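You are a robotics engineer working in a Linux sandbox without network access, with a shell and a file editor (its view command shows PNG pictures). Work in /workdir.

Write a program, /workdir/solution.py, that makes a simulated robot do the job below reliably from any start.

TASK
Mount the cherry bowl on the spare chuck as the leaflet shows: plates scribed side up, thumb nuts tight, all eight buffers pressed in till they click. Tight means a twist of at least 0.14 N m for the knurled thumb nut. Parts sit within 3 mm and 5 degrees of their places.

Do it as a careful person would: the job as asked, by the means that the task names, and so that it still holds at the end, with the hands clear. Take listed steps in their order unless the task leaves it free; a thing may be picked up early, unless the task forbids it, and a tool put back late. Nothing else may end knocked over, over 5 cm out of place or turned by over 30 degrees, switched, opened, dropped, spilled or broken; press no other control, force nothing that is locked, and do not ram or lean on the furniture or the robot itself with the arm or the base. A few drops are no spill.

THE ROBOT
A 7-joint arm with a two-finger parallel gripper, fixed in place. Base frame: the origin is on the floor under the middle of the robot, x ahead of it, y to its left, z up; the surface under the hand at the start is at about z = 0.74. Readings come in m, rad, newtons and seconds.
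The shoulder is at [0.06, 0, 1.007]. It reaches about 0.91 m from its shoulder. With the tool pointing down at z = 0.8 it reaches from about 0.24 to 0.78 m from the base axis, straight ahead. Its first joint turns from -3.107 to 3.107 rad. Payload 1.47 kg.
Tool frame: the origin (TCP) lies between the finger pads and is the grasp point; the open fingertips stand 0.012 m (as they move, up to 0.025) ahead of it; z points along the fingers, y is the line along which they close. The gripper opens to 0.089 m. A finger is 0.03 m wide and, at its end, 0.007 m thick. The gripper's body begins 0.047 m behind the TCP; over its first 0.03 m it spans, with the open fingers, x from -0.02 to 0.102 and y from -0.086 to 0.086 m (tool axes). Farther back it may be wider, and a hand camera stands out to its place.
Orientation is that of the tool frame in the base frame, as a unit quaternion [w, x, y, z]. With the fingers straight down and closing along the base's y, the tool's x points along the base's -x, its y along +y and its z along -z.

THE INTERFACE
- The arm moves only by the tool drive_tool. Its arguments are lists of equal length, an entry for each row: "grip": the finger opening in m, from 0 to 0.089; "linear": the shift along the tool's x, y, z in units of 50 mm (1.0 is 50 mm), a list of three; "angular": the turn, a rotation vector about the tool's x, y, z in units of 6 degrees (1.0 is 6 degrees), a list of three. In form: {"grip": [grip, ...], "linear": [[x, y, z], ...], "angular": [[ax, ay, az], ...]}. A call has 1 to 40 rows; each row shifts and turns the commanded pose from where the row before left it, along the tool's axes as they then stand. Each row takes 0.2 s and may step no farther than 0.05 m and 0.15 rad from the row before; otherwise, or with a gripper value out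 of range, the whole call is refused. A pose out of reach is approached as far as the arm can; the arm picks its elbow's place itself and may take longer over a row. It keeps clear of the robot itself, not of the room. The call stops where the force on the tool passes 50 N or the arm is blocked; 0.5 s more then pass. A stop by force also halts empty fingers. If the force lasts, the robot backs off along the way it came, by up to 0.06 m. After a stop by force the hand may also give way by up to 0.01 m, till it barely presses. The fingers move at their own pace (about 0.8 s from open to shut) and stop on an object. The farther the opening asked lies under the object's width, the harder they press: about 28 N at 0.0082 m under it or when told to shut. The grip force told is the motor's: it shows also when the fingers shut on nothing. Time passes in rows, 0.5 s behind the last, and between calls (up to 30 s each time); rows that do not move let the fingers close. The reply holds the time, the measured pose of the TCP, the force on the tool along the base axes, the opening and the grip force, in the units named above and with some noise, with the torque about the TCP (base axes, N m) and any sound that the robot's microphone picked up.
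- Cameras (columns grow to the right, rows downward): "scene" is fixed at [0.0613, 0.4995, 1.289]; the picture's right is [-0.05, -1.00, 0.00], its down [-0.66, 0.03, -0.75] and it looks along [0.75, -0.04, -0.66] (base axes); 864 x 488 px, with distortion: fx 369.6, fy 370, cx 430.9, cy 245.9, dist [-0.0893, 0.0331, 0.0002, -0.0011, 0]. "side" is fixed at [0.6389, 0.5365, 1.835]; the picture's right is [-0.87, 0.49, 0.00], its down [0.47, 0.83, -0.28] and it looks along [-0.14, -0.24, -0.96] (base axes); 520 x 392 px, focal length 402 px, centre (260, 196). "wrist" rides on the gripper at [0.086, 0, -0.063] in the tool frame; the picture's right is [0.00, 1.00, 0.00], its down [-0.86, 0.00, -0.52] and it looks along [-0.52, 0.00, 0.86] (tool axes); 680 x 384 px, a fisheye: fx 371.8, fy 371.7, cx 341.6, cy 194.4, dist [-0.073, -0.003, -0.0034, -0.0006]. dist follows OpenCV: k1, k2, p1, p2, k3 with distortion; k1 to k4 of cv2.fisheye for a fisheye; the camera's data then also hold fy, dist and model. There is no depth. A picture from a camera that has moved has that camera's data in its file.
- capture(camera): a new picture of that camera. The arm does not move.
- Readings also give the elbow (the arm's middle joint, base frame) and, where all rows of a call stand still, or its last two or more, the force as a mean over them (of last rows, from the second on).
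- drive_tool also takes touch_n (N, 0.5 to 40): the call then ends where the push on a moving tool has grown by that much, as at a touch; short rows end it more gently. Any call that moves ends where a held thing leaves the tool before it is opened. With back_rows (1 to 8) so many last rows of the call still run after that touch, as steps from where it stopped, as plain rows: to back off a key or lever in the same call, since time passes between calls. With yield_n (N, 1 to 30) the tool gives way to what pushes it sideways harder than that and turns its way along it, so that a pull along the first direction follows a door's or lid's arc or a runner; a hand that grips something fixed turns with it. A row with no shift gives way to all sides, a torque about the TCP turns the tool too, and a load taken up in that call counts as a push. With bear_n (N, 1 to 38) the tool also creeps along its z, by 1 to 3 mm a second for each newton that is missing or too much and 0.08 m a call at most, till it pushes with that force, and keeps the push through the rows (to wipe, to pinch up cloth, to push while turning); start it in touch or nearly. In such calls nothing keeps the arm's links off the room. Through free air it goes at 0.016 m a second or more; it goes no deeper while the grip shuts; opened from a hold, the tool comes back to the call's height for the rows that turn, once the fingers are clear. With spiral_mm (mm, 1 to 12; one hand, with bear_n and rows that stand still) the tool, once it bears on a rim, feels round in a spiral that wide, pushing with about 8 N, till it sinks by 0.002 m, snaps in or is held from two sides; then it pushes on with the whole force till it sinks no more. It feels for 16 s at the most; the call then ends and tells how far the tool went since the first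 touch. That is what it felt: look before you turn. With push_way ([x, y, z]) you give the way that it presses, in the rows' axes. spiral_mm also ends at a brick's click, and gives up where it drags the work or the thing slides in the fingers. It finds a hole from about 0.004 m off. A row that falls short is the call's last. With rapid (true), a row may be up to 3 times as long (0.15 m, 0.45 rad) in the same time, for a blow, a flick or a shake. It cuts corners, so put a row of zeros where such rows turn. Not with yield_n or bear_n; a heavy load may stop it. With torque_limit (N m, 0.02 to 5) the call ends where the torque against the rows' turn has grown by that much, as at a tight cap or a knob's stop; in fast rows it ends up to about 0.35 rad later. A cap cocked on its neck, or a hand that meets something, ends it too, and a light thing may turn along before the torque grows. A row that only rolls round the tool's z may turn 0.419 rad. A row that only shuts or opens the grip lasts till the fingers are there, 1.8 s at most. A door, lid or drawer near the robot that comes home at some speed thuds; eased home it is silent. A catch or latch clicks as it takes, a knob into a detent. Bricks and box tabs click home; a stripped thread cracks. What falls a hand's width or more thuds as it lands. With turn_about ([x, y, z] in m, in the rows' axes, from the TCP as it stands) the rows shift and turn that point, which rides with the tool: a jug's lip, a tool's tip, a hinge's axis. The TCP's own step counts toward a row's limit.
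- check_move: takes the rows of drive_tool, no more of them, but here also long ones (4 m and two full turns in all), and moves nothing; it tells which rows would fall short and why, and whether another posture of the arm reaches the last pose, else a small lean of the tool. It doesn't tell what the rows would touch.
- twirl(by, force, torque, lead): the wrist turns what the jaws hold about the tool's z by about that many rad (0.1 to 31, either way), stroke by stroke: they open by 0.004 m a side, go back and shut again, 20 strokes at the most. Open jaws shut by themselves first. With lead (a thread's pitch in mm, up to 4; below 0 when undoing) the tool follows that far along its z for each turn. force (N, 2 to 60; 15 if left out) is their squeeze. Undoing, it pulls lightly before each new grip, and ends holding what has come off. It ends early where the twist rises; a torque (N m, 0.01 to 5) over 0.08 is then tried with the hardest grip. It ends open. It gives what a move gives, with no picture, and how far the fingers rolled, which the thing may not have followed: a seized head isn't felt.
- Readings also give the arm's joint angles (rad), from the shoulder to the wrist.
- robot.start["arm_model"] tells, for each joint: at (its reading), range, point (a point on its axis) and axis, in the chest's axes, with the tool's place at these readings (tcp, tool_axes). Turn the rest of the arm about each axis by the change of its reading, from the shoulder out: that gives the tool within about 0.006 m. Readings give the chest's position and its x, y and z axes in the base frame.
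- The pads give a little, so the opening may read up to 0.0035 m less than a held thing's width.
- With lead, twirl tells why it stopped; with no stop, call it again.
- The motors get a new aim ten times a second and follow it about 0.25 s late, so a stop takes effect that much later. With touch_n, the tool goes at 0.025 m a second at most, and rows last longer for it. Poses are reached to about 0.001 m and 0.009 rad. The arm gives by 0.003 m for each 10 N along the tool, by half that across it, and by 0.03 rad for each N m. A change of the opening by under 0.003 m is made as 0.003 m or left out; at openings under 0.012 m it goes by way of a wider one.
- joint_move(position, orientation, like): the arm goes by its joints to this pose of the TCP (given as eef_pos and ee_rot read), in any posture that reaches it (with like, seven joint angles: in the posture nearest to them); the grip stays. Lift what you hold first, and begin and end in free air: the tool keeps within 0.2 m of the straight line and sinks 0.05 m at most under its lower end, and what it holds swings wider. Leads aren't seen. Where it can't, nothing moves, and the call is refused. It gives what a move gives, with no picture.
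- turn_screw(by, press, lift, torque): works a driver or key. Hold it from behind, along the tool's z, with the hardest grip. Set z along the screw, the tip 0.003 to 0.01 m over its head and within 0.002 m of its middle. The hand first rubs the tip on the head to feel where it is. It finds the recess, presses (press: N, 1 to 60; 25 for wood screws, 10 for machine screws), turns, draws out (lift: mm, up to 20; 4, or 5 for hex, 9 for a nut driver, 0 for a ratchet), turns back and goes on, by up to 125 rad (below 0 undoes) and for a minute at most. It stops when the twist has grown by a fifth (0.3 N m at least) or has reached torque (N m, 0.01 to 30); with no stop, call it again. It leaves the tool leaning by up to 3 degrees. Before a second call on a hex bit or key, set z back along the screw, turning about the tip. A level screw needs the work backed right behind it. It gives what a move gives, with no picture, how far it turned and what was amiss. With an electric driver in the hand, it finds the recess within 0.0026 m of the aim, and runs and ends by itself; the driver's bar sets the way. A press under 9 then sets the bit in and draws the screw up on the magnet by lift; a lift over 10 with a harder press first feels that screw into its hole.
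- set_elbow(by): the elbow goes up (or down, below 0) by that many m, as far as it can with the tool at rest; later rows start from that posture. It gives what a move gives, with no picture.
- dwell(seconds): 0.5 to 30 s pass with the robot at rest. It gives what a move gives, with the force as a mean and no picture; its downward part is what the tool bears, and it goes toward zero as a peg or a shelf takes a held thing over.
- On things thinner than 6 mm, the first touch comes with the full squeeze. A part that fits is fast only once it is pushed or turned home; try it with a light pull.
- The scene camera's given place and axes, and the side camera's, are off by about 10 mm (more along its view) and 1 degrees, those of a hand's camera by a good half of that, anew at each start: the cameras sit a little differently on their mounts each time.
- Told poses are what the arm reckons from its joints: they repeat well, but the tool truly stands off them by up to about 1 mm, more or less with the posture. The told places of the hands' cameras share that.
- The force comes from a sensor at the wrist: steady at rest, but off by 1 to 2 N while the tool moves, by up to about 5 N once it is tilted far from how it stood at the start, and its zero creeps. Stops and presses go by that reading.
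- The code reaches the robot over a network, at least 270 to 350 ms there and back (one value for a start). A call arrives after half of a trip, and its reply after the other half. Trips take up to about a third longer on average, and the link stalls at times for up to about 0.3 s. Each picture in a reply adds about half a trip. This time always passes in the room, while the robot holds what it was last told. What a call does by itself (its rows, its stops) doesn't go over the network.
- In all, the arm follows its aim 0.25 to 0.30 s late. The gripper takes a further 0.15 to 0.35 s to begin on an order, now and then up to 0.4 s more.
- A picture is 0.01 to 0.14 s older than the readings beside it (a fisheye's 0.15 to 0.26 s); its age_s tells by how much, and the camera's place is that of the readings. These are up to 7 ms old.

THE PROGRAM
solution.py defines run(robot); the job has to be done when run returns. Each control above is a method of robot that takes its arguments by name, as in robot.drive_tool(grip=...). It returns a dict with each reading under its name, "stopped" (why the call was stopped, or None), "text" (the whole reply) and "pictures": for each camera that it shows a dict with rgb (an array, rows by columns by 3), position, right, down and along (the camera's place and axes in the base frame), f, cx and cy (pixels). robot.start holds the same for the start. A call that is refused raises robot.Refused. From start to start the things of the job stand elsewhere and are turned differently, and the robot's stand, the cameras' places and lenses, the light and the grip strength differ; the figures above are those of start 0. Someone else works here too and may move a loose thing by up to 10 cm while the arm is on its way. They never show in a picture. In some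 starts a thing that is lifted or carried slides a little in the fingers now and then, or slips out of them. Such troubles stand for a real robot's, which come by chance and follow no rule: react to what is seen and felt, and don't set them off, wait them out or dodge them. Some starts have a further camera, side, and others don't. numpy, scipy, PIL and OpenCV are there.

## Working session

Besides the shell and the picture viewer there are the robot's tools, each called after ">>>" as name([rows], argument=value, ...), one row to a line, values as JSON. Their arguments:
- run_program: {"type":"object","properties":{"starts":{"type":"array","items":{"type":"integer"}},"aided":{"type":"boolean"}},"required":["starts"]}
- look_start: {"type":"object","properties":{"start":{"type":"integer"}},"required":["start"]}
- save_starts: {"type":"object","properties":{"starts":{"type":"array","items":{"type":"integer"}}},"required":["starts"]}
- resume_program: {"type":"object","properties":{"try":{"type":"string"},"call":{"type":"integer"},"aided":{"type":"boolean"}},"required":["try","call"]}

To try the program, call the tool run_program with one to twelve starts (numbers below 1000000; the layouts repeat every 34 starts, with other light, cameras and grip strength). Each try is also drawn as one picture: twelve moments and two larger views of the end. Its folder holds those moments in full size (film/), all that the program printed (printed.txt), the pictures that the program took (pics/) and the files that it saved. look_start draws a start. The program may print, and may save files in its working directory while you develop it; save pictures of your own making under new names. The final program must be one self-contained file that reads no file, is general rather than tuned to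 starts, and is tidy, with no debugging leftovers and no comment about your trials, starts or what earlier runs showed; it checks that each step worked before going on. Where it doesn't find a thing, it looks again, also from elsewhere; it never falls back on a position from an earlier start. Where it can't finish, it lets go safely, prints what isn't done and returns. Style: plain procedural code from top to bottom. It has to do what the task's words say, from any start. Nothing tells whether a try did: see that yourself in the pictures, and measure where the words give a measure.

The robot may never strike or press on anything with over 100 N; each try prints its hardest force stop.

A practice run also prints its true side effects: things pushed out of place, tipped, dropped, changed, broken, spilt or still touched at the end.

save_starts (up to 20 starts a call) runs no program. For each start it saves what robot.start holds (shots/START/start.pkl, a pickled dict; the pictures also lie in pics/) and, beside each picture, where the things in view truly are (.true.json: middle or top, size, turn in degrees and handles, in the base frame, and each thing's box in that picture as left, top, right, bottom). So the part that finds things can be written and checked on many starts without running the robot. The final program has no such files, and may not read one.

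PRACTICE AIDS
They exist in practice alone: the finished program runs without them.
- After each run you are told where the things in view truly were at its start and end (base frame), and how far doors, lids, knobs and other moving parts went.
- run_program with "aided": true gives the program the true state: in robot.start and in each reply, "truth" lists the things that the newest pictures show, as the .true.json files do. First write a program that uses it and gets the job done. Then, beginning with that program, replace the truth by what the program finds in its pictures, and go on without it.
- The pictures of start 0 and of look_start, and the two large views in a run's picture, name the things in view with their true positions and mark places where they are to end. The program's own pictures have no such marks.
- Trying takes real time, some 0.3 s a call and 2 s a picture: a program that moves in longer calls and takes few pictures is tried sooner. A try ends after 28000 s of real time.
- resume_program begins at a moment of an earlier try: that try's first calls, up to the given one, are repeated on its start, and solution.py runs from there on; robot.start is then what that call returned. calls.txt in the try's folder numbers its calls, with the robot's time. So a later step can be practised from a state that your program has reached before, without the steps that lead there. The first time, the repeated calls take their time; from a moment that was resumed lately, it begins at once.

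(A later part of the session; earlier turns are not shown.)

```bash
cd /workdir && cat parts/20_arm.py parts/25_clear.py parts/30_cam.py parts/35_fit.py
```

```text
# ---------------------------------------------------------------- the arm's kinematics

def arm_frames(q):
    """Joint points, joint axes and tool poses for rows of joint angles."""
    model = state["model"]
    R = np.tile(np.eye(3), (len(q), 1, 1))
    t = np.tile(model["chest"], (len(q), 1))
    points, axes = [], []
    for k in range(7):
        points.append(R @ model["point"][k] + t)
        axes.append(R @ model["axis"][k])
        R = R @ Rotation.from_rotvec(np.outer(q[:, k] - model["at"][k], model["axis"][k])).as_matrix()
        t = points[k] - R @ model["point"][k]
    T = np.tile(np.eye(4), (len(q), 1, 1))
    T[:, :3, :3] = R @ model["tool_axes"].T
    T[:, :3, 3] = R @ model["tcp"] + t
    return np.stack(points, 1), np.stack(axes, 1), T


def bearing(place):
    shoulder = state["model"]["point"][0]
    return np.arctan2(place[..., 1] - shoulder[1], place[..., 0] - shoulder[0])


def postures(goals):
    """Elbow-up joint angles for tool poses, and how much room the joints have there (below 0: none)."""
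    goals = np.asarray(goals)
    q = np.tile([0.0, 0.3, 0.0, 1.8, 0.0, 1.1, 0.0], (len(goals), 1))
    q[:, 0] = bearing(goals[:, :3, 3])
    weight = np.array([1, 1, 0.3, 1, 1, 1, 0])
    for _ in range(40):
        points, axes, T = arm_frames(q)
        z, z_goal = T[:, :3, 2], goals[:, :3, 2]
        miss = np.hstack([goals[:, :3, 3] - T[:, :3, 3], 0.3 * (z_goal - z)])
        J = np.concatenate([np.cross(axes, T[:, None, :3, 3] - points), 0.3 * np.cross(axes, z[:, None])], 2)
        J = J * weight[:, None]
        pull = np.linalg.solve(J.transpose(0, 2, 1) @ J + 2e-4 * np.eye(6), miss[..., None])
        step = (J @ pull)[..., 0] * weight
        q += step / np.maximum(1, np.abs(step).max(1, keepdims=True) / 0.25)
        q[:, 3] = np.minimum(q[:, 3], 3.1)
    x_goal = goals[:, :3, 0]
    q[:, 6] = np.arctan2((x_goal * T[:, :3, 1]).sum(1), (x_goal * T[:, :3, 0]).sum(1))
    stretch = np.linalg.norm(points[:, 5] - points[:, 1], axis=1)
    room = np.min([2.9 - np.abs(q[:, 6]), 2.2 - np.abs(q[:, 4]), 3.0 - q[:, 3], q[:, 5] - 0.12,
                   2.6 - q[:, 5], 10 * (0.6465 - stretch)], 0)
    return q, np.where(np.linalg.norm(miss, axis=1) < 1 * MM, room, -1.0)


# ---------------------------------------------------------------- clearance

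def solids(thing):
    """A thing's simple solids: shape, pose and half sizes."""
    return [(shape, thing["T"] @ T, half) for shape, T, half in SOLIDS[thing["kind"]]]


def obstacles(*ignored):
    """The solids of all things but the held one and the ignored ones."""
    return [solid for thing in state["things"] if not among(thing, (state["held"], *ignored)) for solid in solids(thing)]


def distances(points, obstacle_list, filled=True):
    """Signed distance from each point to the nearest solid, 0.1 m at the most. With filled, the room under
    a level solid counts as taken, so that the way up from a free point is free too."""
    nearest = np.full(len(points), 0.1)
    squares = (points ** 2).sum(1)
    for shape, T, half in obstacle_list:
        middle = T[:3, 3]
        near = np.flatnonzero(squares - 2 * points @ middle + middle @ middle < (np.linalg.norm(half) + 0.1) ** 2)
        local = (points[near] - middle) @ T[:3, :3]
        over = np.abs(local) - half
        if filled and T[2, 2] > 0.99:
            over[:, 2] = local[:, 2] - half[2]
        if shape != "box":
            radius = np.hypot(local[:, 0], local[:, 1])
            over[:, 0], over[:, 1] = radius - half[0], BORE_RADIUS - radius if shape == "tube" else -1
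            if shape == "sector":
                over[:, 1] = np.maximum(PLATE_INNER - radius, (np.abs(local[:, 1]) - local[:, 0]) / np.sqrt(2))
        away = np.linalg.norm(np.maximum(over, 0), axis=1) + np.minimum(over.max(1), 0)
        nearest[near] = np.minimum(nearest[near], away)
    return nearest


def finger_points(gap):
    tip, inner = tip_reach(gap), gap / 2
    swing_out = np.arcsin((inner - 0.009) / 0.055) + 28.4 * DEG
    elbow = np.array([0.035 + 0.056 * np.sin(swing_out), 0.056 * np.cos(swing_out) - 0.091])
    linkage = np.vstack([np.linspace([inner + 0.026, tip - 0.05], elbow, 5), np.linspace(elbow, [0.045, -0.095], 4)[1:3]])
    across = np.linspace(-0.016, 0.016, 7)
    one = np.vstack([grid(across, inner + np.array([0, 0.007]), tip - np.array([0, 0.005, 0.01, 0.02, 0.03, 0.04])),
                     grid([-0.009, 0, 0.009], [inner + 0.014], tip - np.array([0.012, 0.024, 0.034])),
                     grid(across[::2], [inner + 0.018], [tip - 0.043]),
                     [(x, y, z) for x in (-0.008, 0.008) for y, z in linkage]])
    return np.vstack([one, one * [1, -1, 1]])


def body_points():
    palm = [grid(np.linspace(-x, x, 4), np.linspace(-y, y, 7), [z])
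            for x, y, z in ((0.022, 0.048, -0.047), (0.026, 0.051, -0.067), (0.031, 0.051, -0.09),
                            (0.035, 0.048, -0.115), (0.038, 0.043, -0.14))]
    camera = [grid([x], [-0.02, 0, 0.02], [z]) for x, z in ((0.096, -0.056), (0.076, -0.068), (0.104, -0.07),
              (0.112, -0.085), (0.09, -0.1), (0.07, -0.105), (0.055, -0.115))]
    wrist = rings([(0.044, -0.165), (0.047, -0.2), (0.056, -0.235), (0.056, -0.27)], 10)
    return np.vstack(palm + camera + [grid([-0.056, -0.043], [-0.02, 0, 0.02], [-0.078, -0.1, -0.12]), wrist])


def hand_points(gap, load=True):
    """Points on the hand and, with load, on what it holds, in the tool frame."""
    points = [finger_points(gap), body_points()]
    if load and state["held"]:
        points.append(apply(state["held"]["in_hand"], outline_points(state["held"]["kind"])))
    return np.vstack(points)


def outline_points(kind):
    """Points on the upper and lower edges of a part's solids, in its own frame."""
    points = []
    for shape, T, half in SOLIDS[kind]:
        angles = np.linspace(-45, 45, 13) * DEG if shape == "sector" else np.arange(16) * np.pi / 8
        for radius in (PLATE_INNER, 0.055, half[0]) if shape == "sector" else half[:1]:
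            points += [T[:3, 3] + radius * way(a) + z * UP for a in angles for z in (-half[2], half[2])]
    return np.array(points)


def arm_clearance(q, obstacle_list):
    """Least distance from the forearm to the bench and the solids, for rows of joint angles."""
    points, axes, _ = arm_frames(q)
    balls = np.stack([points[:, 5] - d * axes[:, 4] for d in (0, 0.05, 0.1, 0.15)], 1)
    room = np.minimum(distances(balls.reshape(-1, 3), obstacle_list).reshape(len(q), -1), balls[..., 2] - BENCH)
    return (room - [0.065, 0.055, 0.05, 0.05]).min(1)


def clearance(poses, points, obstacle_list, filled=True):
    """Least distance from the points to the solids, for each pose of the points' frame."""
    return distances(apply(poses, points).reshape(-1, 3), obstacle_list, filled).reshape(len(poses), -1).min(1)


def lowest(T, points):
    """Height above the bench of the lowest of the points, for a pose of their frame or for each of many."""
    return apply(T, points)[..., 2].min(-1) - BENCH


def lifted(T, height, points):
    """The pose raised till none of its points is under this height above the bench."""
    return moved(T, max(0, height - lowest(T, points)) * UP)


# ---------------------------------------------------------------- the wrist camera

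def camera_pose(view, mount=None):
    return view["tool"] @ (state["mount"] if mount is None else mount)


def project(view, points, mount=None):
    """Pixels of points given in the base frame."""
    camera = camera_pose(view, mount)
    X = (points - camera[:3, 3]) @ camera[:3, :3]
    radius = np.hypot(X[..., 0], X[..., 1]) + 1e-12
    angle = np.minimum(np.arctan2(radius, X[..., 2]), 1.4)
    scale = angle * np.polyval([*view["dist"][::-1], 1], angle ** 2) / radius
    return np.stack([view["f"] * X[..., 0] * scale + view["cx"], view["fy"] * X[..., 1] * scale + view["cy"]], -1)


def rays(view, pixels, mount=None):
    """Unit directions, in the base frame, of the sight lines through pixels."""
    xy = (np.asarray(pixels, float) - [view["cx"], view["cy"]]) / [view["f"], view["fy"]]
    bent = np.linalg.norm(xy, axis=-1, keepdims=True) + 1e-12
    angle = bent
    for _ in range(12):
        angle = bent / np.polyval([*view["dist"][::-1], 1], np.minimum(angle, 1.4) ** 2)
    return np.concatenate([xy / bent * np.sin(angle), np.cos(angle)], -1) @ camera_pose(view, mount)[:3, :3].T


def on_level(view, pixels, z):
    """Where the sight lines through pixels meet the height z."""
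    eye, ray = camera_pose(view)[:3, 3], rays(view, pixels)
    return eye + ray * (z - eye[2]) / np.minimum(ray[..., 2:], -0.05)


def sample(image, pixels):
    pixels = np.asarray(pixels, np.float32)
    rows = pixels.reshape(-1, 1, 2) if pixels.ndim == 2 else pixels
    values = cv2.remap(image, rows, None, cv2.INTER_LINEAR)
    return values.reshape(pixels.shape[:-1] + image.shape[2:])


def make_view(picture, tool, gap):
    """A picture with its maps. For telling colours apart: light (log brightness), red and blue (log ratios
    to green), all 0 on the bench. For finding edges: r, g, warm, yellow. Free: where no finger is."""
    view = {key: picture[key] for key in ("rgb", "f", "fy", "cx", "cy", "dist")}
    view["tool"] = tool
    rgb = picture["rgb"].astype(np.float32)
    log = np.log(cv2.GaussianBlur(rgb, (0, 0), 0.7) + 6)
    red, blue = log[..., 0] - log[..., 1], log[..., 2] - log[..., 1]
    bench = (red < -0.27) & (blue > -0.15) & (rgb[..., 1] > 50)
    rows, columns = np.indices(red.shape)
    if "bench" in state:
        bench[bench] = on_bench(on_level(view, np.stack([columns[bench], rows[bench]], 1), BENCH))
    if bench.sum() > 5000:
        state["bench_colour"] = [np.median(m[bench]) for m in (red, blue, log.mean(2))]
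    red0, blue0, light0 = state.get("bench_colour", (-0.4, 0.03, 4.8))
    r, g, b = cv2.split(cv2.GaussianBlur(rgb, (0, 0), 0.7) / np.float32(np.exp(light0)))
    view.update(red=red - red0, blue=blue - blue0, light=log.mean(2) - light0, r=r, g=g, warm=r - g,
                yellow=(r + g) / 2 - b)
    free = np.ones(red.shape, np.uint8)
    for side in (-1, 1):
        finger = grid([-0.019, 0.019], side * (gap / 2 + np.array([0, 0.013])), [-0.04, tip_reach(gap) + 0.002])
        knuckle = grid([-0.019, 0.019], side * (gap / 2 + np.array([0, 0.04])), [-0.04, tip_reach(gap) - 0.04])
        for box in (finger, knuckle):
            cv2.fillConvexPoly(free, cv2.convexHull(project(view, apply(tool, box)).astype(np.int32)), 0)
    free[np.hypot(columns - view["cx"], rows - view["cy"]) > 335] = 0
    free[[0, -1]] = free[:, [0, -1]] = 0
    view["free"] = free.astype(np.float32)
    return view


def tip_reach(gap):
    """How far the fingertips stand ahead of the TCP at this opening."""
    return np.sqrt(0.055 ** 2 - (gap / 2 - 0.009) ** 2) - 0.0298


def plan_view(view, T, half, step):
    """Pixels of a square patch in the plane of T; rows run along its y, columns along its x."""
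    line = np.arange(-half, half + step / 2, step)
    x, y = np.meshgrid(line, line)
    return project(view, apply(T, np.stack([x, y, 0 * x], -1)))


# ---------------------------------------------------------------- fitting outlines to pictures
# An outline is three arrays: points, the edge's direction at each, and the way to its brighter side.

def circle(x, y, z, radius, brighter_outside, start=0.0, end=2 * np.pi, count=20):
    angles = start + (np.arange(count) + 0.5) / count * (end - start)
    out = np.stack([np.cos(angles), np.sin(angles), 0 * angles], 1)
    return np.stack([[x, y, z] + radius * out, np.cross(UP, out), out if brighter_outside else -out])


def line(a, b, brighter, count=10):
    a, b = np.array(a, float), np.array(b, float)
    points = a + np.outer((np.arange(count) + 0.5) / count, b - a)
    return np.stack([points, np.tile((b - a) / np.linalg.norm(b - a), (count, 1)), np.tile(brighter, (count, 1))])


def placed(T, outline):
    return np.stack([apply(T, outline[0]), outline[1] @ T[:3, :3].T, outline[2] @ T[:3, :3].T])


def silhouette(view, T, profile, count=48):
    """The outline, in its own frame, of a round part as the camera sees it; brighter inside."""
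    points = rings(profile, 48)
    sight = apply(T, points) - camera_pose(view)[:3, 3]
    across = np.linalg.svd(sight.mean(0)[None])[2]
    image = sight @ across[1:].T / np.abs(sight @ across[:1].T)
    order = cv2.convexHull((1000 * image).astype(np.float32), returnPoints=False)[:, 0]
    order = np.append(order, order[0])
    length = np.append(0, np.cumsum(np.linalg.norm(np.diff(image[order], axis=0), axis=1)))
    spaced = np.stack([np.interp(np.arange(count) / count * length[-1], length, c) for c in points[order].T], 1)
    along = np.roll(spaced, -1, 0) - np.roll(spaced, 1, 0)
    inward = spaced.mean(0) - spaced
    return np.stack([spaced] + [v / np.linalg.norm(v, axis=1, keepdims=True) for v in (along, inward)])


def chuck_outline(view, T):
    """The jaws against what lies under them: lower edges on the sides that face the camera, else upper ones."""
    edges = []
    for k in range(4):
        jaw = flat(0, 0, 0, k * np.pi / 2)
        eye = apply(inverse(T @ jaw), camera_pose(view)[:3, 3])
        for a, b, out, count in (((0.07, -0.014), (0.07, 0.014), (1, 0, 0), 8),
                                 ((0.018, -0.013), (0.018, 0.013), (-1, 0, 0), 6),
                                 ((0.022, 0.016), (0.068, 0.016), (0, 1, 0), 12),
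                                 ((0.022, -0.016), (0.068, -0.016), (0, -1, 0), 12)):
            z = -0.0063 if np.dot(eye[:2] - a, out[:2]) > 0 else 0
            edges.append(placed(jaw, line((*a, z), (*b, z), out, count)))
    return np.concatenate(edges, 1)


def plate_holes():
    """The holes' middles on a plate's top: for the stud, the dowel and the two buffers."""
    return np.array([STUD_RADIUS * way(0), DOWEL_RADIUS * way(0), BUFFER_RADIUS * way(22.5 * DEG),
                     BUFFER_RADIUS * way(-22.5 * DEG)]) + PLATE_THICK * UP


def plate_rim():
    edges = [circle(0, 0, PLATE_THICK, PLATE_OUTER + 0.0002, False, -43 * DEG, 43 * DEG, 24),
             circle(0, 0, PLATE_THICK, PLATE_INNER - 0.0002, True, -38 * DEG, 38 * DEG, 8)]
    for side in (-45 * DEG, 45 * DEG):
        start = 0.0009 * way(-side) + PLATE_THICK * UP
        edges.append(line(start + 0.03 * way(side), start + 0.08 * way(side), way(-side)))
    return np.concatenate(edges, 1)


def plate_outline():
    return np.concatenate([plate_rim()] + [circle(*hole, 0.0035, True, count=16) for hole in plate_holes()], 1)


def steep_outline(T):
    """Of a plate that stands on edge only the narrow sides that face up are bright."""
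    points, along, _ = plate_rim()[:, plate_rim()[2] @ T[2, :3] < -0.3]
    return np.concatenate([[points - down * PLATE_THICK * UP, along, 0 * along + (2 * down - 1) * UP] for down in (0, 1)], 1)


def rack_outline():
    corners = np.array([(1, 1, 1), (-1, 1, 1), (-1, -1, 1), (1, -1, 1)]) * RACK_SIZE
    edges = [line(a, b, -(a + b) * [1, 1, 0]) for a, b in zip(corners, np.roll(corners, 1, 0))]
    holes = grid([-0.025, 0.025], [-0.075, -0.025, 0.025, 0.075], RACK_SIZE[2:])
    return np.concatenate(edges + [circle(*hole, 0.004, True, count=6) for hole in holes], 1)


def part_outlines(kind, view, T):
    """The outlines, in its own frame, by which a part may be known, each with the map that shows it best."""
    if kind in ("plate", "rack"):
        return [(plate_outline() if kind == "plate" else rack_outline(), "r")]
    if kind == "nut":
        top = [circle(0, 0, 0.014, 0.01068, False, count=24), circle(0, 0, 0.014, 0.003, True)]
        return [(np.concatenate(top, 1), "yellow")]
    pad = [(circle(0, 0, 0.07, 0.014, True, count=32), "g")] if kind == "plug" else []
    return [(silhouette(view, T, PROFILES[kind]), "warm")] + pad


def find_edges(view, outline, image, reach, least, mount=None):
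    """For each point of an outline: the pixel of the nearest strong edge, its normal, and whether there is one."""
    pixels = project(view, outline[0], mount)
    along = project(view, outline[0] + 1e-4 * outline[1], mount) - pixels
    normal = along[:, ::-1] * [1, -1] / (np.linalg.norm(along, axis=1, keepdims=True) + 1e-12)
    normal *= np.sign((normal * (project(view, outline[0] + 1e-4 * outline[2], mount) - pixels)).sum(1))[:, None]
    offsets = np.arange(-reach - 1.5, reach + 1.51, 0.5)
    profile = sample(image, pixels[:, None] + offsets[:, None] * normal[:, None])
    slope, offsets = profile[:, 4:] - profile[:, :-4], offsets[2:-2]
    peak = (slope * np.exp(-0.5 * (offsets / reach) ** 2))[:, 1:-1].argmax(1) + 1
    rows = np.arange(len(peak))
    for _ in range(2):
        peak = np.clip(peak + np.argmax([slope[rows, peak + k] for k in (-1, 0, 1)], 0) - 1, 1, len(offsets) - 2)
    before, top, after = (slope[rows, peak + k] for k in (-1, 0, 1))
    shift = offsets[peak] + 0.25 * np.clip((after - before) / np.maximum(2 * top - before - after, 1e-6), -1, 1)
    found = pixels + shift[:, None] * normal
    in_sight = sample(view["free"], found) > 0.99
    return found, normal, in_sight & (top > least) & (top >= before) & (top >= after), in_sight


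def fit(views, model, guess, spread, channel, reaches=(6, 3, 2), least=0.08):
    """Fits model(values, view) -> (outline, mount) to the views. Returns the values, and the share of
    the outline in sight that an edge confirms."""
    values, guess, spread = np.array(guess, float), np.array(guess, float), np.array(spread, float)
    for reach in reaches:
        edges = []
        for view in views:
            outline, mount = model(values, view)
            edges.append(find_edges(view, outline, view[channel], reach, least, mount))

        def misses(x):
            parts = []
            for view, (found, normal, good, _) in zip(views, edges):
                outline, mount = model(x, view)
                parts.append(((project(view, outline[0], mount) - found) * normal).sum(1)[good])
            return np.concatenate(parts)

        def errors(x):
            return np.append(reach / 5 * np.arcsinh(misses(x) / (reach / 5)), 0.5 * (x - guess) / spread)

        values = least_squares(errors, values, x_scale=spread, max_nfev=15).x
    in_sight = sum(edge[3].sum() for edge in edges)
    total = sum(len(edge[3]) for edge in edges)
    return values, (np.abs(misses(values)) < 0.8).sum() / max(in_sight, 0.4 * total)


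def fit_part(view, kind, T, spread, reaches=(6, 3, 2), frame=np.eye(4)):
    """Refines a part's pose; returns it with a score. Spread tells how far it may be off along and about
    the axes of frame."""
    axes = frame[:3, :3]

    def shifted(x):
        return moved(pose(turn=axes @ x[3:]) @ moved(T, -T[:3, 3]), T[:3, 3] + axes @ x[:3])

    x, score = max((fit([view], lambda x, _: (placed(shifted(x), outline), None), np.zeros(6), np.maximum(spread, 1e-6),
                        channel, reaches) for outline, channel in part_outlines(kind, view, T)), key=lambda one: one[1])
    return shifted(x), score


def fit_resting(view, kind, T, reaches):
    """Refines the pose of a part that rests on something level."""
    return fit_part(view, kind, T, (0.004, 0.004, 0, 0, 0, 0.1 if kind in ("plate", "buffer", "rack") else 0), reaches)
```

```bash
cd /workdir && cat parts/50_find.py parts/55_locate.py
```

```text
# ---------------------------------------------------------------- finding things in a picture

def colours(view, pixels=None):
    """Masks of the colours that tell the things apart, of the whole picture or at the given pixels."""
    free, red, blue, light = (view[key] if pixels is None else sample(view[key], pixels)
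                              for key in ("free", "red", "blue", "light"))
    grey = (red > 0.2) & (red < 0.55) & (np.abs(blue) < 0.2)
    masks = {"bench": (red < 0.17) & (blue > -0.15), "grey": grey, "dark": grey & (light < -0.05),
             "pale": grey & (light > -0.2), "orange": red > 0.95, "brass": (blue < -0.55) & (red < 0.85),
             "cherry": (red > 0.66) & (red < 0.98) & (blue < -0.15) & (blue > -0.52),
             "wood": (red > 0.4) & (red < 0.72) & (blue < -0.22) & (blue > -0.6), "seen": free > 0.99}
    return {name: (mask & masks["seen"]).astype(np.float32) for name, mask in masks.items()}


def share(image, mask):
    """The image's mean under the mask, for each place of the mask."""
    return cv2.filter2D(image, -1, (mask / mask.sum()).astype(np.float32), borderType=cv2.BORDER_CONSTANT)


def patch(half, step, yaw=0.0):
    """Coordinates, along and across yaw, of the cells of a square mask."""
    x, y = np.meshgrid(*2 * [np.arange(-round(half / step), round(half / step) + 1) * step])
    return x * np.cos(yaw) + y * np.sin(yaw), y * np.cos(yaw) - x * np.sin(yaw)


def level_map(view, height, step, half=0.4):
    """The picture's colours laid out on a level above the bench, and the place of each cell."""
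    middle = on_level(view, [view["cx"], view["cy"]], BENCH + height)
    x, y = patch(half, step)
    places = middle + np.stack([x, y, 0 * x], -1)
    return colours(view, project(view, places)), places


def peaks(scores, yaws, places, least, spacing, most):
    """The best (score, pose) pairs from one score map for each yaw."""
    best, which, found = np.max(scores, 0), np.argmax(scores, 0), []
    while len(found) < most and best.max() > least:
        at = np.unravel_index(best.argmax(), best.shape)
        found.append((best[at], flat(*places[at], yaws[which[at]])))
        best[np.linalg.norm(places - places[at], axis=2) < spacing] = -9
    return found


def spot_chuck(view):
    """Score and rough pose of the dark patch whose edges best match the chuck's cross of jaws."""
    maps, places = level_map(view, JAW_HEIGHT, 2 * MM)
    r = np.hypot(*patch(0.09, 2 * MM))
    around = np.minimum(share(maps["bench"], (r > 0.072) & (r < 0.09)), 0.6) + share(maps["grey"], r < 0.04)
    yaws, scores = np.arange(0, 90, 5) * DEG, []
    for yaw in yaws:
        across, along = np.sort(np.abs(patch(0.09, 2 * MM, yaw)), 0)
        jaws = (along > 0.019) & (along < 0.066) & (across < 0.014)
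        gaps = ((across > 0.018) & (r < 0.07)) | ((along > 0.072) & (r < 0.085))
        scores.append(around + share(maps["dark"], jaws) - share(maps["dark"], gaps))
    found = []
    for _, T in peaks(scores, yaws, places, -9, 0.1, 3):
        outline = chuck_outline(view, T)
        _, score = fit([view], lambda x, _: (placed(T @ flat(*x), outline), None), np.zeros(4),
                       (0.005, 0.005, 0.005, 0.05), "g", (6, 4, 2, 2))
        found.append((score, T))
    return max(found, key=lambda spot: spot[0])


def guess_plates(view):
    maps, places = level_map(view, PLATE_THICK, 2.5 * MM)
    yaws, scores = np.arange(0, 360, 8) * DEG, []
    for yaw in yaws:
        x, y = patch(0.072, 2.5 * MM, yaw)
        r = np.hypot(x + 0.055, y)
        outside = np.max([r - PLATE_OUTER, PLATE_INNER - r, (np.abs(y) - x - 0.055) / np.sqrt(2)], 0)
        scores.append(share(maps["pale"], outside < 0) - share(maps["pale"], (outside > 0.002) & (outside < 0.012)))
    return [T @ pose((-0.055, 0, -PLATE_THICK)) for _, T in peaks(scores, yaws, places, 0.42, 0.04, 8)]


def guess_round(view, colour, height, radius, least, most):
    """Discs of one colour, on a level above the bench, with little of that colour round them."""
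    maps, places = level_map(view, height, radius / 9)
    r = np.hypot(*patch(1.5 * radius, radius / 9)) / radius
    score = share(maps[colour], r < 0.9) - 0.7 * share(maps[colour], (r > 1.15) & (r < 1.5))
    return [moved(T, -height * UP) for _, T in peaks([score], [0], places, least, 1.6 * radius, most)]


def lying(place, yaw):
    """Pose of a buffer on its side, with its rubber's middle over place and its top toward yaw."""
    return flat(place[0], place[1], BENCH + 0.009, yaw) @ pose((-0.011, 0, 0), (0, np.pi / 2, 0))


def guess_buffers(view):
    """Orange patches, each explained by the lying buffer whose rubber and pin cover it best."""
    masks = colours(view)
    orange = masks["orange"].copy()
    steel = masks["seen"] - np.maximum(masks["bench"], masks["orange"]) - masks["wood"] / 2
    rubber = rings(PROFILES["buffer"], 12)
    pin = grid([-0.002, 0.002], [-0.002, 0.002], [-0.0085, -0.001])
    found = []
    for guess in guess_round(view, "orange", 0.009, 0.0105, 0.3, 14):
        middle = project(view, guess[:3, 3] + 0.009 * UP)
        size = int(0.036 * view["f"] / np.linalg.norm(guess[:3, 3] - camera_pose(view)[:3, 3]))
        corner = np.round(middle) - size
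        window = [cv2.getRectSubPix(m, (2 * size + 1,) * 2, np.round(middle).tolist()) for m in (orange, steel)]
        best = (0.35, None)
        for yaw in np.arange(0, 360, 10) * DEG:
            T = lying(guess[:3, 3], yaw)
            body, tip = (covered(project(view, apply(T, points)) - corner, window[0].shape) for points in (rubber, pin))
            rim = cv2.dilate(body, np.ones((size // 12 * 2 + 3,) * 2)) - body
            bare = tip * (1 - body)
            score = share(window[0], body) - 0.6 * share(window[0], rim)
            if bare.any():
                score += 0.3 * bare.sum() / tip.sum() * (share(window[1], bare) - 0.4)
            score[np.hypot(*patch(size, 1)) > size / 4.5] = 0
            _, top, _, at = cv2.minMaxLoc(score)
            if top > best[0]:
                best = (top, lying(on_level(view, middle + at - size, BENCH + 0.009), yaw))
        if best[1] is not None:
            found.append(best[1])
            orange *= 1 - covered(project(view, apply(best[1], rubber)), orange.shape)
    return found


def covered(pixels, shape):
    """Mask of the pixels' convex hull."""
    return cv2.fillConvexPoly(np.zeros(shape, np.float32), cv2.convexHull(np.int32(np.round(pixels * 16))), 1, shift=4)


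def guesses(view, kind):
    if kind == "plate":
        return guess_plates(view)
    if kind == "buffer":
        return guess_buffers(view)
    return guess_round(view, *{"nut": ("brass", 0.013, 0.011, 0.35, 8), "plug": ("dark", 0.07, 0.014, 0.6, 4),
                               "bowl": ("cherry", 0.015, 0.062, 0.5, 2)}[kind])


def middle_of(thing):
    return apply(thing["T"], {"plate": (0.055, 0, 0.006), "nut": (0, 0, 0.007), "buffer": (0, 0, 0.011),
                              "plug": (0, 0, 0.055), "bowl": (0, 0, 0.05)}[thing["kind"]])


# ---------------------------------------------------------------- finding a part in any pose

def backdrop(view, solid_list):
    """For every third pixel, where its sight line meets the bench or comes close to one of the solids."""
    ray = rays(view, np.stack(np.indices(view["free"].shape)[::-1, 1::3, 1::3], -1))
    shape, ray = ray.shape, ray.reshape(-1, 3)
    points, going = camera_pose(view)[:3, 3] + 0.05 * ray, np.flatnonzero(ray[:, 2] < -0.1)
    for _ in range(25):
        steps = np.minimum(distances(points[going], solid_list, False) - 0.002, (BENCH - points[going, 2]) / ray[going, 2])
        points[going] += steps[:, None] * ray[going]
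        going = going[steps > 0.0005]
    return points.reshape(shape)


def strays(view, kind):
    """Rough places of the patches in a part's colour, on the bench or a known thing, that nothing accounts for."""
    hits = backdrop(view, obstacles())
    masks = {name: mask[1::3, 1::3] > 0 for name, mask in colours(view).items()}
    alike = [solid for thing in every(kind, "leaflet", "column", *LOOKALIKES[kind]) for solid in solids(thing)]
    odd = distances(hits.reshape(-1, 3), alike, False).reshape(hits.shape[:2]) > 0.005
    ground = masks["bench"] | (hits[..., 2] > BENCH + 0.001)
    patches = masks[COLOURS[kind]] & odd & (hits[..., 2] < BENCH + 0.13)
    count, labels, _, middles = cv2.connectedComponentsWithStats(np.uint8(patches))
    areas = (3 * np.linalg.norm(hits - camera_pose(view)[:3, 3], axis=2) / view["f"] / SIZES[kind]) ** 2
    places = []
    for label in range(1, count):
        own = labels == label
        if areas[own].sum() > 0.6 and np.ptp(hits[own], axis=0).max() < 7 * SIZES[kind]:
            around = (cv2.dilate(np.uint8(own), np.ones((5, 5))) > own) & masks["seen"]
            place = on_level(view, 3 * middles[label] + 1, np.median(hits[own, 2]) + 0.01)
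            if on_bench(place) and ground[around].sum() > 0.08 * around.sum():
                places.append(place)
    return places


def evidence(view, kind, solid_list):
    """A map that is high on a part's colour and low off it; less so where known things are behind or before it."""
    masks = colours(view)
    trust = np.where(backdrop(view, solid_list)[..., 2] < BENCH + 0.001, 1, 0.5).astype(np.float32)
    if kind == "plug":
        tint = np.maximum(masks["wood"], masks["dark"] / 2)
    else:
        red, blue = TINTS[kind]
        tint = np.clip((red * view["red"] + blue * view["blue"]) / (red ** 2 + blue ** 2), 0, 1)
    if kind == "plate":
        tint *= masks["pale"]
    return (tint - 0.5) * masks["seen"] * cv2.resize(trust, tint.shape[::-1])


def contrast(view, image, points, reach):
    """For each set of points, how much higher the image is just inside their silhouette than just outside."""
    pixels = project(view, points)
    corners = np.take_along_axis(pixels, (pixels @ rings([(1, 0)], 24)[:, :2].T).argmax(1)[..., None], 1)
    sides = np.roll(corners, -1, 1) - corners
    lengths = np.linalg.norm(sides, axis=2)
    out = reach * sides[..., ::-1] * [1, -1] / (lengths[..., None] + 1e-9)
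    steps = sum(sample(image, corners + at * sides - out) - sample(image, corners + at * sides + out)
                for at in (0.17, 0.5, 0.83))
    return (steps * lengths).sum(1) / lengths.sum(1) / 3


def overflow(view, image, points):
    """The share of the bench round a silhouette that has the part's colour too, as along a wooden edge."""
    body = covered(project(view, points), image.shape)
    ring = cv2.dilate(body, np.ones((41, 41))) > cv2.dilate(body, np.ones((11, 11)))
    return (image[ring] > 0.4).sum() / max(ring.sum(), 1)


def likeliest(views, maps, kind, place, lean, solid_list, count=120):
    """Score and pose of the part near a place, by random search: resting on the bench with its axis so many
    degrees off the vertical, or, with lean None, in any pose in which it touches something."""
    shell = outline_points(kind) if kind == "plate" else rings(PROFILES[kind], 16)
    middle, size, random = shell.mean(0), SIZES[kind], np.random.default_rng(0)
    free = np.array([lean is None, lean is None, True])

    def frames(turns, places):
        poses = np.tile(np.eye(4), (count, 1, 1))
        poses[:, :3, :3] = turns
        poses[:, :3, 3] = places - turns @ middle
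        poses[:, 2, 3] -= lowest(poses, shell) * (lean is not None)
        return poses

    def judge(poses, images, reach):
        gap = np.minimum(clearance(poses, np.vstack([shell, (shell + middle) / 2]), solid_list, False), lowest(poses, shell))
        seen = [contrast(view, image, apply(poses, shell), reach) for view, image in zip(views, images)]
        return np.mean(seen, 0) - 25 * np.maximum(np.abs(gap) - 0.002, 0)

    turns = Rotation.from_rotvec(random.uniform(-np.pi, np.pi, (count, 3)) * free).as_matrix()
    turns = turns @ pose(turn=(0, (lean or 0) * DEG, 0))[:3, :3]
    places = place + random.normal(0, 0.008 + 0.4 * size, (count, 3))
    for scale in np.geomspace(1, 0.08, 9):
        reach = max(2, 750 * size * scale)
        images = [cv2.GaussianBlur(image, (0, 0), reach / 1.5) for image in maps]
        scores = judge(frames(turns, places), images, reach)
        for _ in range(12 if lean is None else 5):
            steps = scale * random.normal(size=(2, count, 3)) * random.uniform(0.1, 1, (2, count, 1))
            new_turns, new_places = Rotation.from_rotvec(0.7 * steps[0] * free).as_matrix() @ turns, places + 0.4 * size * steps[1]
            new_scores = judge(frames(new_turns, new_places), images, reach)
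            better = new_scores > scores
            turns[better], places[better], scores[better] = new_turns[better], new_places[better], new_scores[better]
        order = np.argsort(-scores)
        order[-count // 4:] = order[:count // 4]
        turns, places, scores = turns[order], places[order], scores[order]
    T = frames(turns, places)[0]
    return scores[0] - np.mean([overflow(view, image, apply(T, shell)) for view, image in zip(views, maps)]), T


def scribed(views, T):
    """Whether the upper face of a plate shows the scribed arcs."""
    polar = np.array([[r * way(a) + PLATE_THICK * UP for a in np.arange(-38, 39, 2) * DEG]
                      for r in np.arange(0.031, 0.0815, 0.0005)])
    depths = []
    for view in views:
        pixels = project(view, apply(T, polar))
        light, free = sample(view["light"], pixels), sample(view["free"], pixels)
        dips = np.minimum(light[:-6], light[6:]) - light[3:-3]
        depths.append(np.sort(np.median(dips * (free[3:-3] > 0.99), 1))[-6:].mean())
    LOG("arcs", np.array(depths))
    return max(depths) > 0.04


def exact_plate(views, rough):
    """Score, pose and lean of a plate, from a rough pose that may have the wrong face up. Near the chuck,
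    the plate is also looked for on and over the free seats."""
    starts, fits = [rough if rough[2, 2] > 0 else rough @ FLIP], []
    if apart(rough[:3, 3], seat_pose("plate", 0)[:3, 3]) < 0.17:
        starts += [seat_pose("plate", k) @ flat(0, -STUD_RADIUS * turn, height, turn) for k in free_seats("plate")
                   for turn, height in ((0, 0), (0, 0.011), (0.15, 0.008), (-0.15, 0.008), (0, STUD_HEIGHT))]
    for start in starts:
        outline = steep_outline(start) if start[2, 2] < 0.35 else plate_outline()
        x, score = fit(views, lambda x, _: (placed(start @ pose(x[:3], x[3:]), outline), None), np.zeros(6),
                       (0.003, 0.003, 0.003, 0.05, 0.05, 0.05), "r", (8, 5, 3, 2))
        fits.append((score, start @ pose(x[:3], x[3:])))
    score, top = max(fits, key=lambda one: one[0])
    level = apply(top, outline_points("plate"))[:, 2].max() < BENCH + PLATE_THICK + 0.003
    if level:
        top = flat(*top[:2, 3], BENCH, yaw_of(top))
    T, lean = (top, 0) if scribed(views, top) else (top @ FLIP, 180)
    return score, T, lean if level else None


def pose_in(views, kind, place, solid_list):
    """Score, pose and lean of a part that the views show near a place. A part is hardly ever out of level
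    unless something props it up."""
    maps = [evidence(view, kind, solid_list) for view in views]
    near = [solid for solid in solid_list if distances(place[None], [solid], False)[0] < 0.1]
    free_score, free = likeliest(views, maps, kind, place, None, near)
    if kind == "plate":
        return exact_plate(views, free)
    rests = [(*likeliest(views, maps, kind, place, lean, near), lean) for lean in (0, 90, 180)]
    best = max(rests, key=lambda rest: rest[0])
    propped = clearance(free[None], outline_points(kind), near, False)[0] < 0.004
    LOG("poses", kind, [(lean, round(float(score), 3)) for score, _, lean in rests], round(float(free_score), 3), propped)
    if free_score > best[0] + (0.06 if propped else 0.2):
        return free_score, free, None
    if kind == "nut" and best[2] != 90:
        flat_top = max(fit_resting(view, kind, rests[0][1], (3, 2))[1] for view in views)
        LOG("tops", flat_top)
        return rests[0] if rests[0][0] - rests[2][0] + flat_top / 2 > 0.49 else rests[2]
    return best
```

```bash
cd /workdir && cat parts/60_survey.py; cat dev/hooks.py; cat dev/full.py; cat dev/cover.py; cat dev/stress.py
```

```text
# ---------------------------------------------------------------- getting to know the bench

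def begin(robot):
    """Takes the arm's model and the wrist camera's told mount from the start. Returns the first view."""
    start, picture = robot.start, robot.start["pictures"]["wrist"]
    state["model"] = {key: np.array(value, float) for key, value in start["arm_model"].items()}
    state["model"]["chest"] = np.array(start["chest position"])
    axes = np.array([picture["right"], picture["down"], picture["along"]]).T
    camera = pose(picture["position"], Rotation.from_matrix(axes).as_rotvec())
    state.update(now=start, held=None, grip=OPEN, clicks=0, lost=None, things=[],
                 mount=inverse(read_pose(start)) @ camera)
    add("column", flat(*state["model"]["point"][0][:2], BENCH))
    return make_view(picture, tool(), start["finger_gap"])


def add(kind, T):
    """Lists a thing. Lean: degrees off the vertical if it rests on the bench, else None. Sure: whether that is
    known. Range: how poor the view was that gave its pose. Slack: on its seat, but not fast yet."""
    state["things"].append({"kind": kind, "T": T, "lean": READY.get(kind), "sure": False, "range": 1.0,
                            "seat": None, "slack": False, "troubles": 0, "tried": []})
    return state["things"][-1]


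def among(thing, things):
    return any(thing is other for other in things)


def forget(thing):
    state["things"] = [other for other in state["things"] if other is not thing]
    state["lost"] = thing


def every(*kinds):
    return [thing for thing in state["things"] if thing["kind"] in kinds]


def find_chuck(robot, view):
    """Sweeps the camera, high over the benches, till a second look from above confirms the chuck."""
    shoulder, ahead = state["model"]["point"][0], bearing(tool()[:3, 3])
    for turn in (None, 0, -25, 25, -50, 50, -80, 80, -110, 110):
        if turn is not None:
            side = wrap(ahead + turn * DEG)
            view = look_at(robot, apply(flat(*shoulder[:2], BENCH, side), (0.5, 0, JAW_HEIGHT)), 0.37, side, (30, 40))
        score, T = spot_chuck(view) if view else (0, None)
        if score > 0.3:
            view = look_at(robot, T[:3, 3], 0.37, bearing(T[:3, 3]), (30, 40, 50))
            score, T = spot_chuck(view) if view else (0, None)
            if score > 0.5:
                side = bearing(T[:3, 3])
                state["bench"] = flat(*T[:2, 3], BENCH, side + wrap(yaw_of(T) - side, np.pi / 2))
                add("chuck", moved(state["bench"], JAW_HEIGHT * UP))
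                return view
    raise Failed("the chuck was not found")


def leaflet_outline():
    low, rise = np.array([0, LEAFLET_HALF, 0.001]), 0.2 * np.array([np.sin(LEAFLET_LEAN), 0, np.cos(LEAFLET_LEAN)])
    other = low * [1, -1, 1]
    return np.concatenate([line(low, other, (1, 0, 0), 40), line(low, low + rise, (0, -1, 0), 15),
                           line(other, other + rise, (0, 1, 0), 15)], 1)


def find_leaflet(robot):
    """Finds the edges of the leaflet that leans behind the chuck."""
    outline, bench = leaflet_outline(), state["bench"]
    points, inward = outline[0, ::3], outline[2, ::3]
    frames = [bench @ flat(x, y, 0, yaw) for x, y, yaw in
              grid(np.arange(0.1, 0.32, 0.005), np.arange(-0.12, 0.12, 0.006), np.arange(-12, 12.1, 2) * DEG)]
    for side in (0, 0.1, -0.1):
        view = look_at(robot, apply(bench, (0.17, side, 0)), 0.43, yaw_of(bench), (30, 40, 50))
        if view is None:
            continue
        inside, outside = (project(view, np.array([apply(T, points + d * inward) for T in frames]))
                           for d in (0.005, -0.005))
        scores = (colours(view, inside)["grey"] * colours(view, outside)["bench"]).mean(1)
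        if scores.max() > 0.4:
            T = frames[scores.argmax()]
            x, _ = fit([view], lambda x, _: (placed(T @ flat(x[0], x[1], 0, x[2]), outline), None), np.zeros(3),
                       (0.005, 0.005, 0.02), "r")
            add("leaflet", T @ flat(x[0], x[1], 0, x[2]))
            return
    raise Failed("the leaflet's stand was not made out")


def look_round_chuck(robot):
    """Views of the chuck from all sides, near and far, upright and tilted, in the picture's middle and off it."""
    chuck, views = every("chuck")[0], []
    ahead = bearing(chuck["T"][:3, 3])
    for yaw, tilt, distance, aside in ((0, 45, 0.2, 0.04), (50, 0, 0.17, -0.045), (100, 30, 0.22, 0.05),
                                       (145, 0, 0.16, -0.035), (0, 0, 0.16, -0.04), (-50, 25, 0.16, 0.045),
                                       (-100, 0, 0.22, -0.05), (-145, 15, 0.16, 0.035)):
        target = chuck["T"][:3, 3] + aside * way(ahead + (yaw + 90) * DEG)
        views.append(look_at(robot, target, distance, ahead + yaw * DEG, (tilt, tilt - 10, tilt + 10), chuck))
    return [view for view in views if view]


def calibrate(views):
    """Finds the chuck's exact pose and the camera's true mount together."""
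    chuck, told = every("chuck")[0], state["mount"]
    rough = chuck["T"]
    spots = [(view, *spot_chuck(view)) for view in views]
    spots = [(view, T) for view, score, T in spots if score > 0.3 and apart(T[:3, 3], rough[:3, 3]) < 0.04]
    if len(spots) < 5:
        raise Failed("the chuck was not seen well enough")
    spread = np.array([0.01, 0.01, 0.05, 0.006, 0.006, 0.006, 0.012, 0.012, 0.012])

    def poses(x):
        return rough @ flat(x[0], x[1], 0, x[2]), told @ pose(x[3:6], x[6:])

    def errors(x):
        T, mount = poses(x)
        return np.concatenate([(project(view, T[:3, 3], mount) - project(view, spot[:3, 3])) / 3 for view, spot in spots]
                              + [[wrap(yaw_of(spot) - yaw_of(T), np.pi / 2) / 0.04 for _, spot in spots], x / spread])

    def model(x, view):
        T, mount = poses(x)
        return placed(T, chuck_outline(view, rough)), mount

    near = least_squares(errors, np.zeros(9), x_scale=spread, loss="soft_l1").x
    x, score = fit([view for view, _ in spots], model, near, spread, "g", (10, 8, 5, 3, 2, 2))
    if score < 0.45:
        raise Failed("the camera could not be calibrated on the chuck")
    chuck["T"], state["mount"] = poses(x)


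def spot_rack(view):
    """Score and pose of what looks most like the wooden rack."""
    maps, places = level_map(view, 0.018, 3 * MM)
    yaws, scores = np.arange(0, 180, 4) * DEG, []
    for yaw in yaws:
        x, y = np.abs(patch(0.12, 3 * MM, yaw))
        outside = np.maximum(x - RACK_SIZE[0], y - RACK_SIZE[1])
        scores.append(share(maps["wood"], outside < 0) - share(maps["wood"], (outside > 0) & (outside < 0.012)))
    score, T = peaks(scores, yaws, places, -9, 0.1, 1)[0]
    return score * on_bench(T[:3, 3]), moved(T, -0.018 * UP)


def on_bench(place):
    """Whether a place, or each of many, lies on the job's own bench."""
    x, y, _ = apply(inverse(state["bench"]), place).T
    return (x > -0.3) & (x < 0.36) & (y > -0.52) & (y < 0.58)


def hidden(view, points, hiding):
    """Whether any of these solids stands before any of the points."""
    return distances(np.linspace(points, camera_pose(view)[:3, 3], 60).reshape(-1, 3), hiding, False).min() <= 0


def in_sight(view, point, hiding):
    """Whether a point is in the picture, with no finger and none of these solids before it."""
    around = point + grid([-0.008, 0.008], [-0.008, 0.008], [0])
    return sample(view["free"], project(view, around)).min() > 0.99 and not hidden(view, point, hiding)


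def note(view):
    """Brings the list of loose parts up to date with those that lie ready in a view, and returns these."""
    eye, shown = camera_pose(view)[:3, 3], []
    fixed = obstacles(*[thing for thing in loose(*COUNTS) if ready(thing)])
    for kind in COUNTS:
        for guess in guesses(view, kind) if free_seats(kind) else []:
            found = {"kind": kind, "T": guess}
            if not on_bench(middle_of(found)) or not in_sight(view, middle_of(found), fixed):
                continue
            found["T"], found["score"] = fit_resting(view, kind, guess, (4, 2.5, 2))
            if found["score"] < LEAST_SCORE[kind]:
                continue
            middle = middle_of(found)
            found["range"] = np.linalg.norm(middle - eye) ** 2 / (eye[2] - middle[2]) / found["score"]
            same = [thing for thing in loose(kind) if apart(middle_of(thing), middle) < SIZES[kind]]
            thing = min(same, key=lambda other: apart(middle_of(other), middle)) if same else add(kind, guess)
            if ready(thing):
                if found["range"] < 1.2 * thing["range"] or apart(middle_of(thing), middle) > 0.02 * found["range"]:
                    thing.update(found)
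                shown.append(thing)
    for thing in loose(*COUNTS):
        spots = project(view, middle_of(thing) + grid([-0.003, 0.003], [-0.003, 0.003], [0]))
        if not among(thing, shown) and colours(view, spots)["bench"].min() > 0:
            forget(thing)
    return shown


def loose(*kinds):
    return [thing for thing in every(*kinds) if thing["seat"] is None and thing is not state["held"]]


def ready(thing):
    return thing["lean"] == READY[thing["kind"]]


def missing():
    return [kind for kind in COUNTS if len(every(kind)) < COUNTS[kind]]


def bench_looks(turn=None):
    """Targets, distances and yaws for views that cover the bench."""
    spots = apply(state["bench"], [(0.13, -0.3, 0), (-0.11, -0.33, 0), (-0.11, -0.08, 0), (0.13, 0, 0), (-0.11, 0.17, 0),
                                   (-0.11, 0.42, 0), (0.13, 0.35, 0)])
    return [(spot, 0.33, None if turn is None else bearing(spot) + turn) for spot in spots]


def survey(robot):
    """Looks over the whole bench for the parts and the rack, from other sides too if the rack does not show."""
    for turn in (None, 0, 1.5):
        views = [view for view in (look_at(robot, *look) for look in bench_looks(turn)) if view]
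        score, T, view = max(((*spot_rack(view), view) for view in views), key=lambda spot: spot[0])
        if score > 0.5:
            add("rack", fit_resting(view, "rack", T, (6, 3, 2))[0])
        for view in views:
            note(view)
        if every("rack"):
            break
    for thing in loose(*COUNTS):
        thing["sure"] = True


def locate(robot, thing):
    """Finds a part's pose, whatever it is, from above and from three sides. Returns False if it is not there,
    and forgets it then, or if it is a plate or the plug and has fallen home onto its seat."""
    kind, middle, slanting = thing["kind"], middle_of(thing), (0, 10, 55, 20, 45)
    looks = [(middle, 0.165 + 1.7 * SIZES[kind], bearing(middle) + turn, tilts, thing)
             for turn, tilts in ((-2, slanting), (0, slanting), (0, (30, 40, 20)), (2, slanting))]
    views = [view for view in (look_at(robot, *look) for look in looks) if view]
    score, T, lean = pose_in(views, kind, middle, obstacles(thing)) if views else (0, None, None)
    LOG("LOCATE", kind, score, lean, T is not None and middle_of({**thing, "T": T}), T is not None and np.arccos(np.clip(T[2, 2], -1, 1)) / DEG)
    if score < (0.3 if kind == "plate" else 0.1 if lean is None else 0.18):
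        forget(thing)
        return False
    thing.update(T=T, lean=lean, sure=True, range=np.inf)
    marks = plate_holes() if kind == "plate" else np.outer([0, 0.07], UP)
    for k in free_seats(kind) if kind in ("plate", "plug") else []:
        if np.abs(apply(T, marks) - apply(seat_pose(kind, k), marks)).max() < 3 * MM:
            thing.update(T=seat_pose(kind, k), seat=k)
    return thing["seat"] is None


def inspect(robot, thing):
    """Makes sure how a part lies, by a close look from above or else from the sides. Returns whether it is there."""
    for doubt in (False, True):
        if doubt and not locate(robot, thing):
            return False
        if thing["sure"] and ready(thing):
            thing["range"] = np.inf
            view = look_at(robot, middle_of(thing), 0.19, None, (30, 40, 20, 55), thing)
            if view and among(thing, note(view)) and thing["score"] > 0.55:
                if thing["kind"] != "plate" or scribed([view], thing["T"]):
                    return True
            if not among(thing, state["things"]):
                return False
    return True


def search(robot, turn):
    """Looks where a part was last lost, round the chuck and over the bench, till no part is missing."""
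    lost, chuck, tried = state["lost"], every("chuck")[0]["T"][:3, 3], []
    looks = [(chuck - 0.05 * UP + 0.07 * way(yaw), 0.26, yaw, (0, -10, 10, 20))
             for yaw in bearing(chuck) + turn + np.arange(4) * np.pi / 2] + bench_looks(turn)
    if lost:
        spot = middle_of(lost) * [1, 1, 0] + BENCH * UP
        looks = [(spot, 0.3), (spot, 0.3, bearing(spot) + turn, (0, 15, 45))] + looks
    for look in looks:
        view = look_at(robot, *look) if missing() else None
        if view:
            note(view)
            for kind in missing():
                for place in strays(view, kind):
                    if kind in missing() and all(apart(place, other) > 0.02 for other in tried):
                        tried.append(place)
                        stray = add(kind, pose())
                        stray["T"] = pose(place - middle_of(stray))
                        locate(robot, stray)
    state["lost"] = None

import pickle as _pk, time as _time, traceback as _tb, os as _os
_log = {"n": 0, "calls": 0}
_snap0, _drive0 = snap, drive
class Counted:
    def __init__(self, robot):
        self._r = robot; self.start = robot.start; self.Refused = robot.Refused
    def __getattr__(self, name):
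        f = getattr(self._r, name)
        def call(**k):
            try:
                r = f(**k)
            except self.Refused as e:
                LOG("NOTE refused", name, str(e)[:150]); raise
            _log["calls"] += 1
            if name not in ("capture",):
                extra = [l[:200] for l in r["text"].split("\n") if not l.startswith(("stops so far", "time", "eef", "ee_", "contact", "moment", "finger_gap", "gripper", "joint", "elbow", "chest", "mean force"))]
                o = {a: (np.round(b, 3).tolist() if not isinstance(b, bool) else b) for a, b in k.items() if a not in ("grip", "linear", "angular")}
                LOG("  ", name[:5], len(k.get("grip", [])), o or "", r.get("eef_pos"), "F", r.get("contact_force"), "M", r.get("moment"), "gap", r.get("finger_gap"), r.get("gripper_force"), "q", np.round(r.get("joint angles", 0), 1).tolist(), extra or "")
            return r
        return call
def snap(robot):
    r = robot.capture(camera="wrist"); w = r["pictures"]["wrist"]
    _log["n"] += 1
    _pk.dump(dict(pic=w, tool=tool(), gap=state["now"]["finger_gap"], truth=r.get("truth"), mount=state["mount"], state=_plain()), open("v%03d.pkl" % _log["n"], "wb"))
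    LOG("snap", _log["n"])
    return make_view(w, tool(), state["now"]["finger_gap"])
def _plain():
    s = dict(state); s["now"] = {k: v for k, v in state["now"].items() if k != "pictures"}
    return s
def LOG(*a):
    with open("log.txt", "a") as f:
        print("%.0f #%d" % (state["now"]["time"], _log["calls"]), *[np.round(x, 4).tolist() if isinstance(x, (np.ndarray, float, np.floating)) else x for x in a], file=f)
def CHECK(name=""):
    _pk.dump(dict(state=_plain(), log=dict(_log)), open("c%04d.pkl" % _log["calls"], "wb")); LOG("CHECKPOINT", name)
def RESUME(robot, path):
    d = _pk.load(open(path, "rb")); state.update(clicks=0); state.update(d["state"]); _log.update(d["log"])
    if "eef_pos" in robot.start: state["now"] = robot.start
_run0, _know0 = run, get_to_know
def get_to_know(robot):
    if robot.start["time"] > 0:
        import glob as _g
        paths = [l.strip() for l in open("/workdir/dev/resume.txt") if l.strip()]
        path = min(paths, key=lambda p: np.abs(np.array(_pk.load(open(p, "rb"))["state"]["now"]["eef_pos"]) - robot.start["eef_pos"]).max())
        RESUME(robot, path); LOG("RESUMED", path)
    else:
        _know0(robot)
def run(robot):
    _run0(Counted(robot))
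exec(open("/workdir/dev/stress.py").read())
_mode = {"cover": _rnd.choice(["nut", "buffer", "", ""])}
if _mode["cover"]:
    for _k in _left: _left[_k] = 0
_seat_all0 = seat_all
def seat_all(robot, kind, seat):
    if kind == _mode["cover"]:
        try:
            bowl = loose("bowl")[0]
            def room(t): return min(distances(middle_of(t)[None] * [1, 1, 0] + BENCH * UP, obstacles(t, bowl))[0], 0.08) - abs(apart(middle_of(t), [0.06, 0]) - 0.48) * 0.1
            victim = max(loose(kind), key=room)
            inspect(robot, bowl)
            pick(robot, bowl, feasible(bowl, useful_pinches(bowl))[0])
            goal = moved(tool(), (middle_of(victim) + [0.015, 0.01, 0] - tool()[:3, 3]) * [1, 1, 0] - 0.02 * UP)
            travel(robot, moved(goal, 0.05 * UP)); drive(robot, [moved(goal, -0.003 * UP)], step=0.003, touch_n=2)
            LOG("NOTE covered", kind, middle_of(victim), room(victim), above(goal))
            release(robot, tool() @ bowl["in_hand"]); bowl["sure"] = False
        except Exception as e:
            LOG("NOTE cover failed", repr(e))
            if state["held"]: recover(robot)
    _seat_all0(robot, kind, seat)
exec(open("/workdir/dev/full.py").read())
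_rnd = np.random.default_rng(int(_time.time() * 1000) % 100000)
_left = {"plate": 2, "nut": 2, "buffer": 2, "plug": 1, "bowl": 1}
_P = {"plate": 0.22, "nut": 0.22, "buffer": 0.1, "plug": 0.5, "bowl": 0.5}
_drive1 = drive
def drive(robot, poses, grip=None, step=0.04, rest=2, **options):
    th = state["held"]
    lowering = options.get("touch_n") == 4 and step == 0.003
    if th and (len(poses) > 6 or lowering) and _left[th["kind"]] and _rnd.random() < _P[th["kind"]] * (0.5 if lowering else 1.3):
        _left[th["kind"]] -= 1
        if lowering:
            poses = [between(tool(), poses[0], s) for s in _rnd.uniform(0, 0.5) + np.array([0, 0.05, 0.1])]; j = 1
        else:
            j = max(1, int(len(poses) * _rnd.uniform(0.1, 1) ** 0.4) - 1)
        _drive1(robot, poses[:j], grip, step, 1)
        state["held"] = None
        LOG("NOTE testdrop", th["kind"], "lowering" if lowering else "", apply(inverse(state["bench"]), middle_of({**th, "T": tool() @ th["in_hand"]})).round(3))
        _drive1(robot, poses[j:j + 3], state["now"]["finger_gap"] + 0.006, step, 0)
        state["held"] = th
        _drive1(robot, [], th["grasp"]["opening"], rest=1)
        raise Setback("testdrop")
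    return _drive1(robot, poses, grip, step, rest, **options)
```

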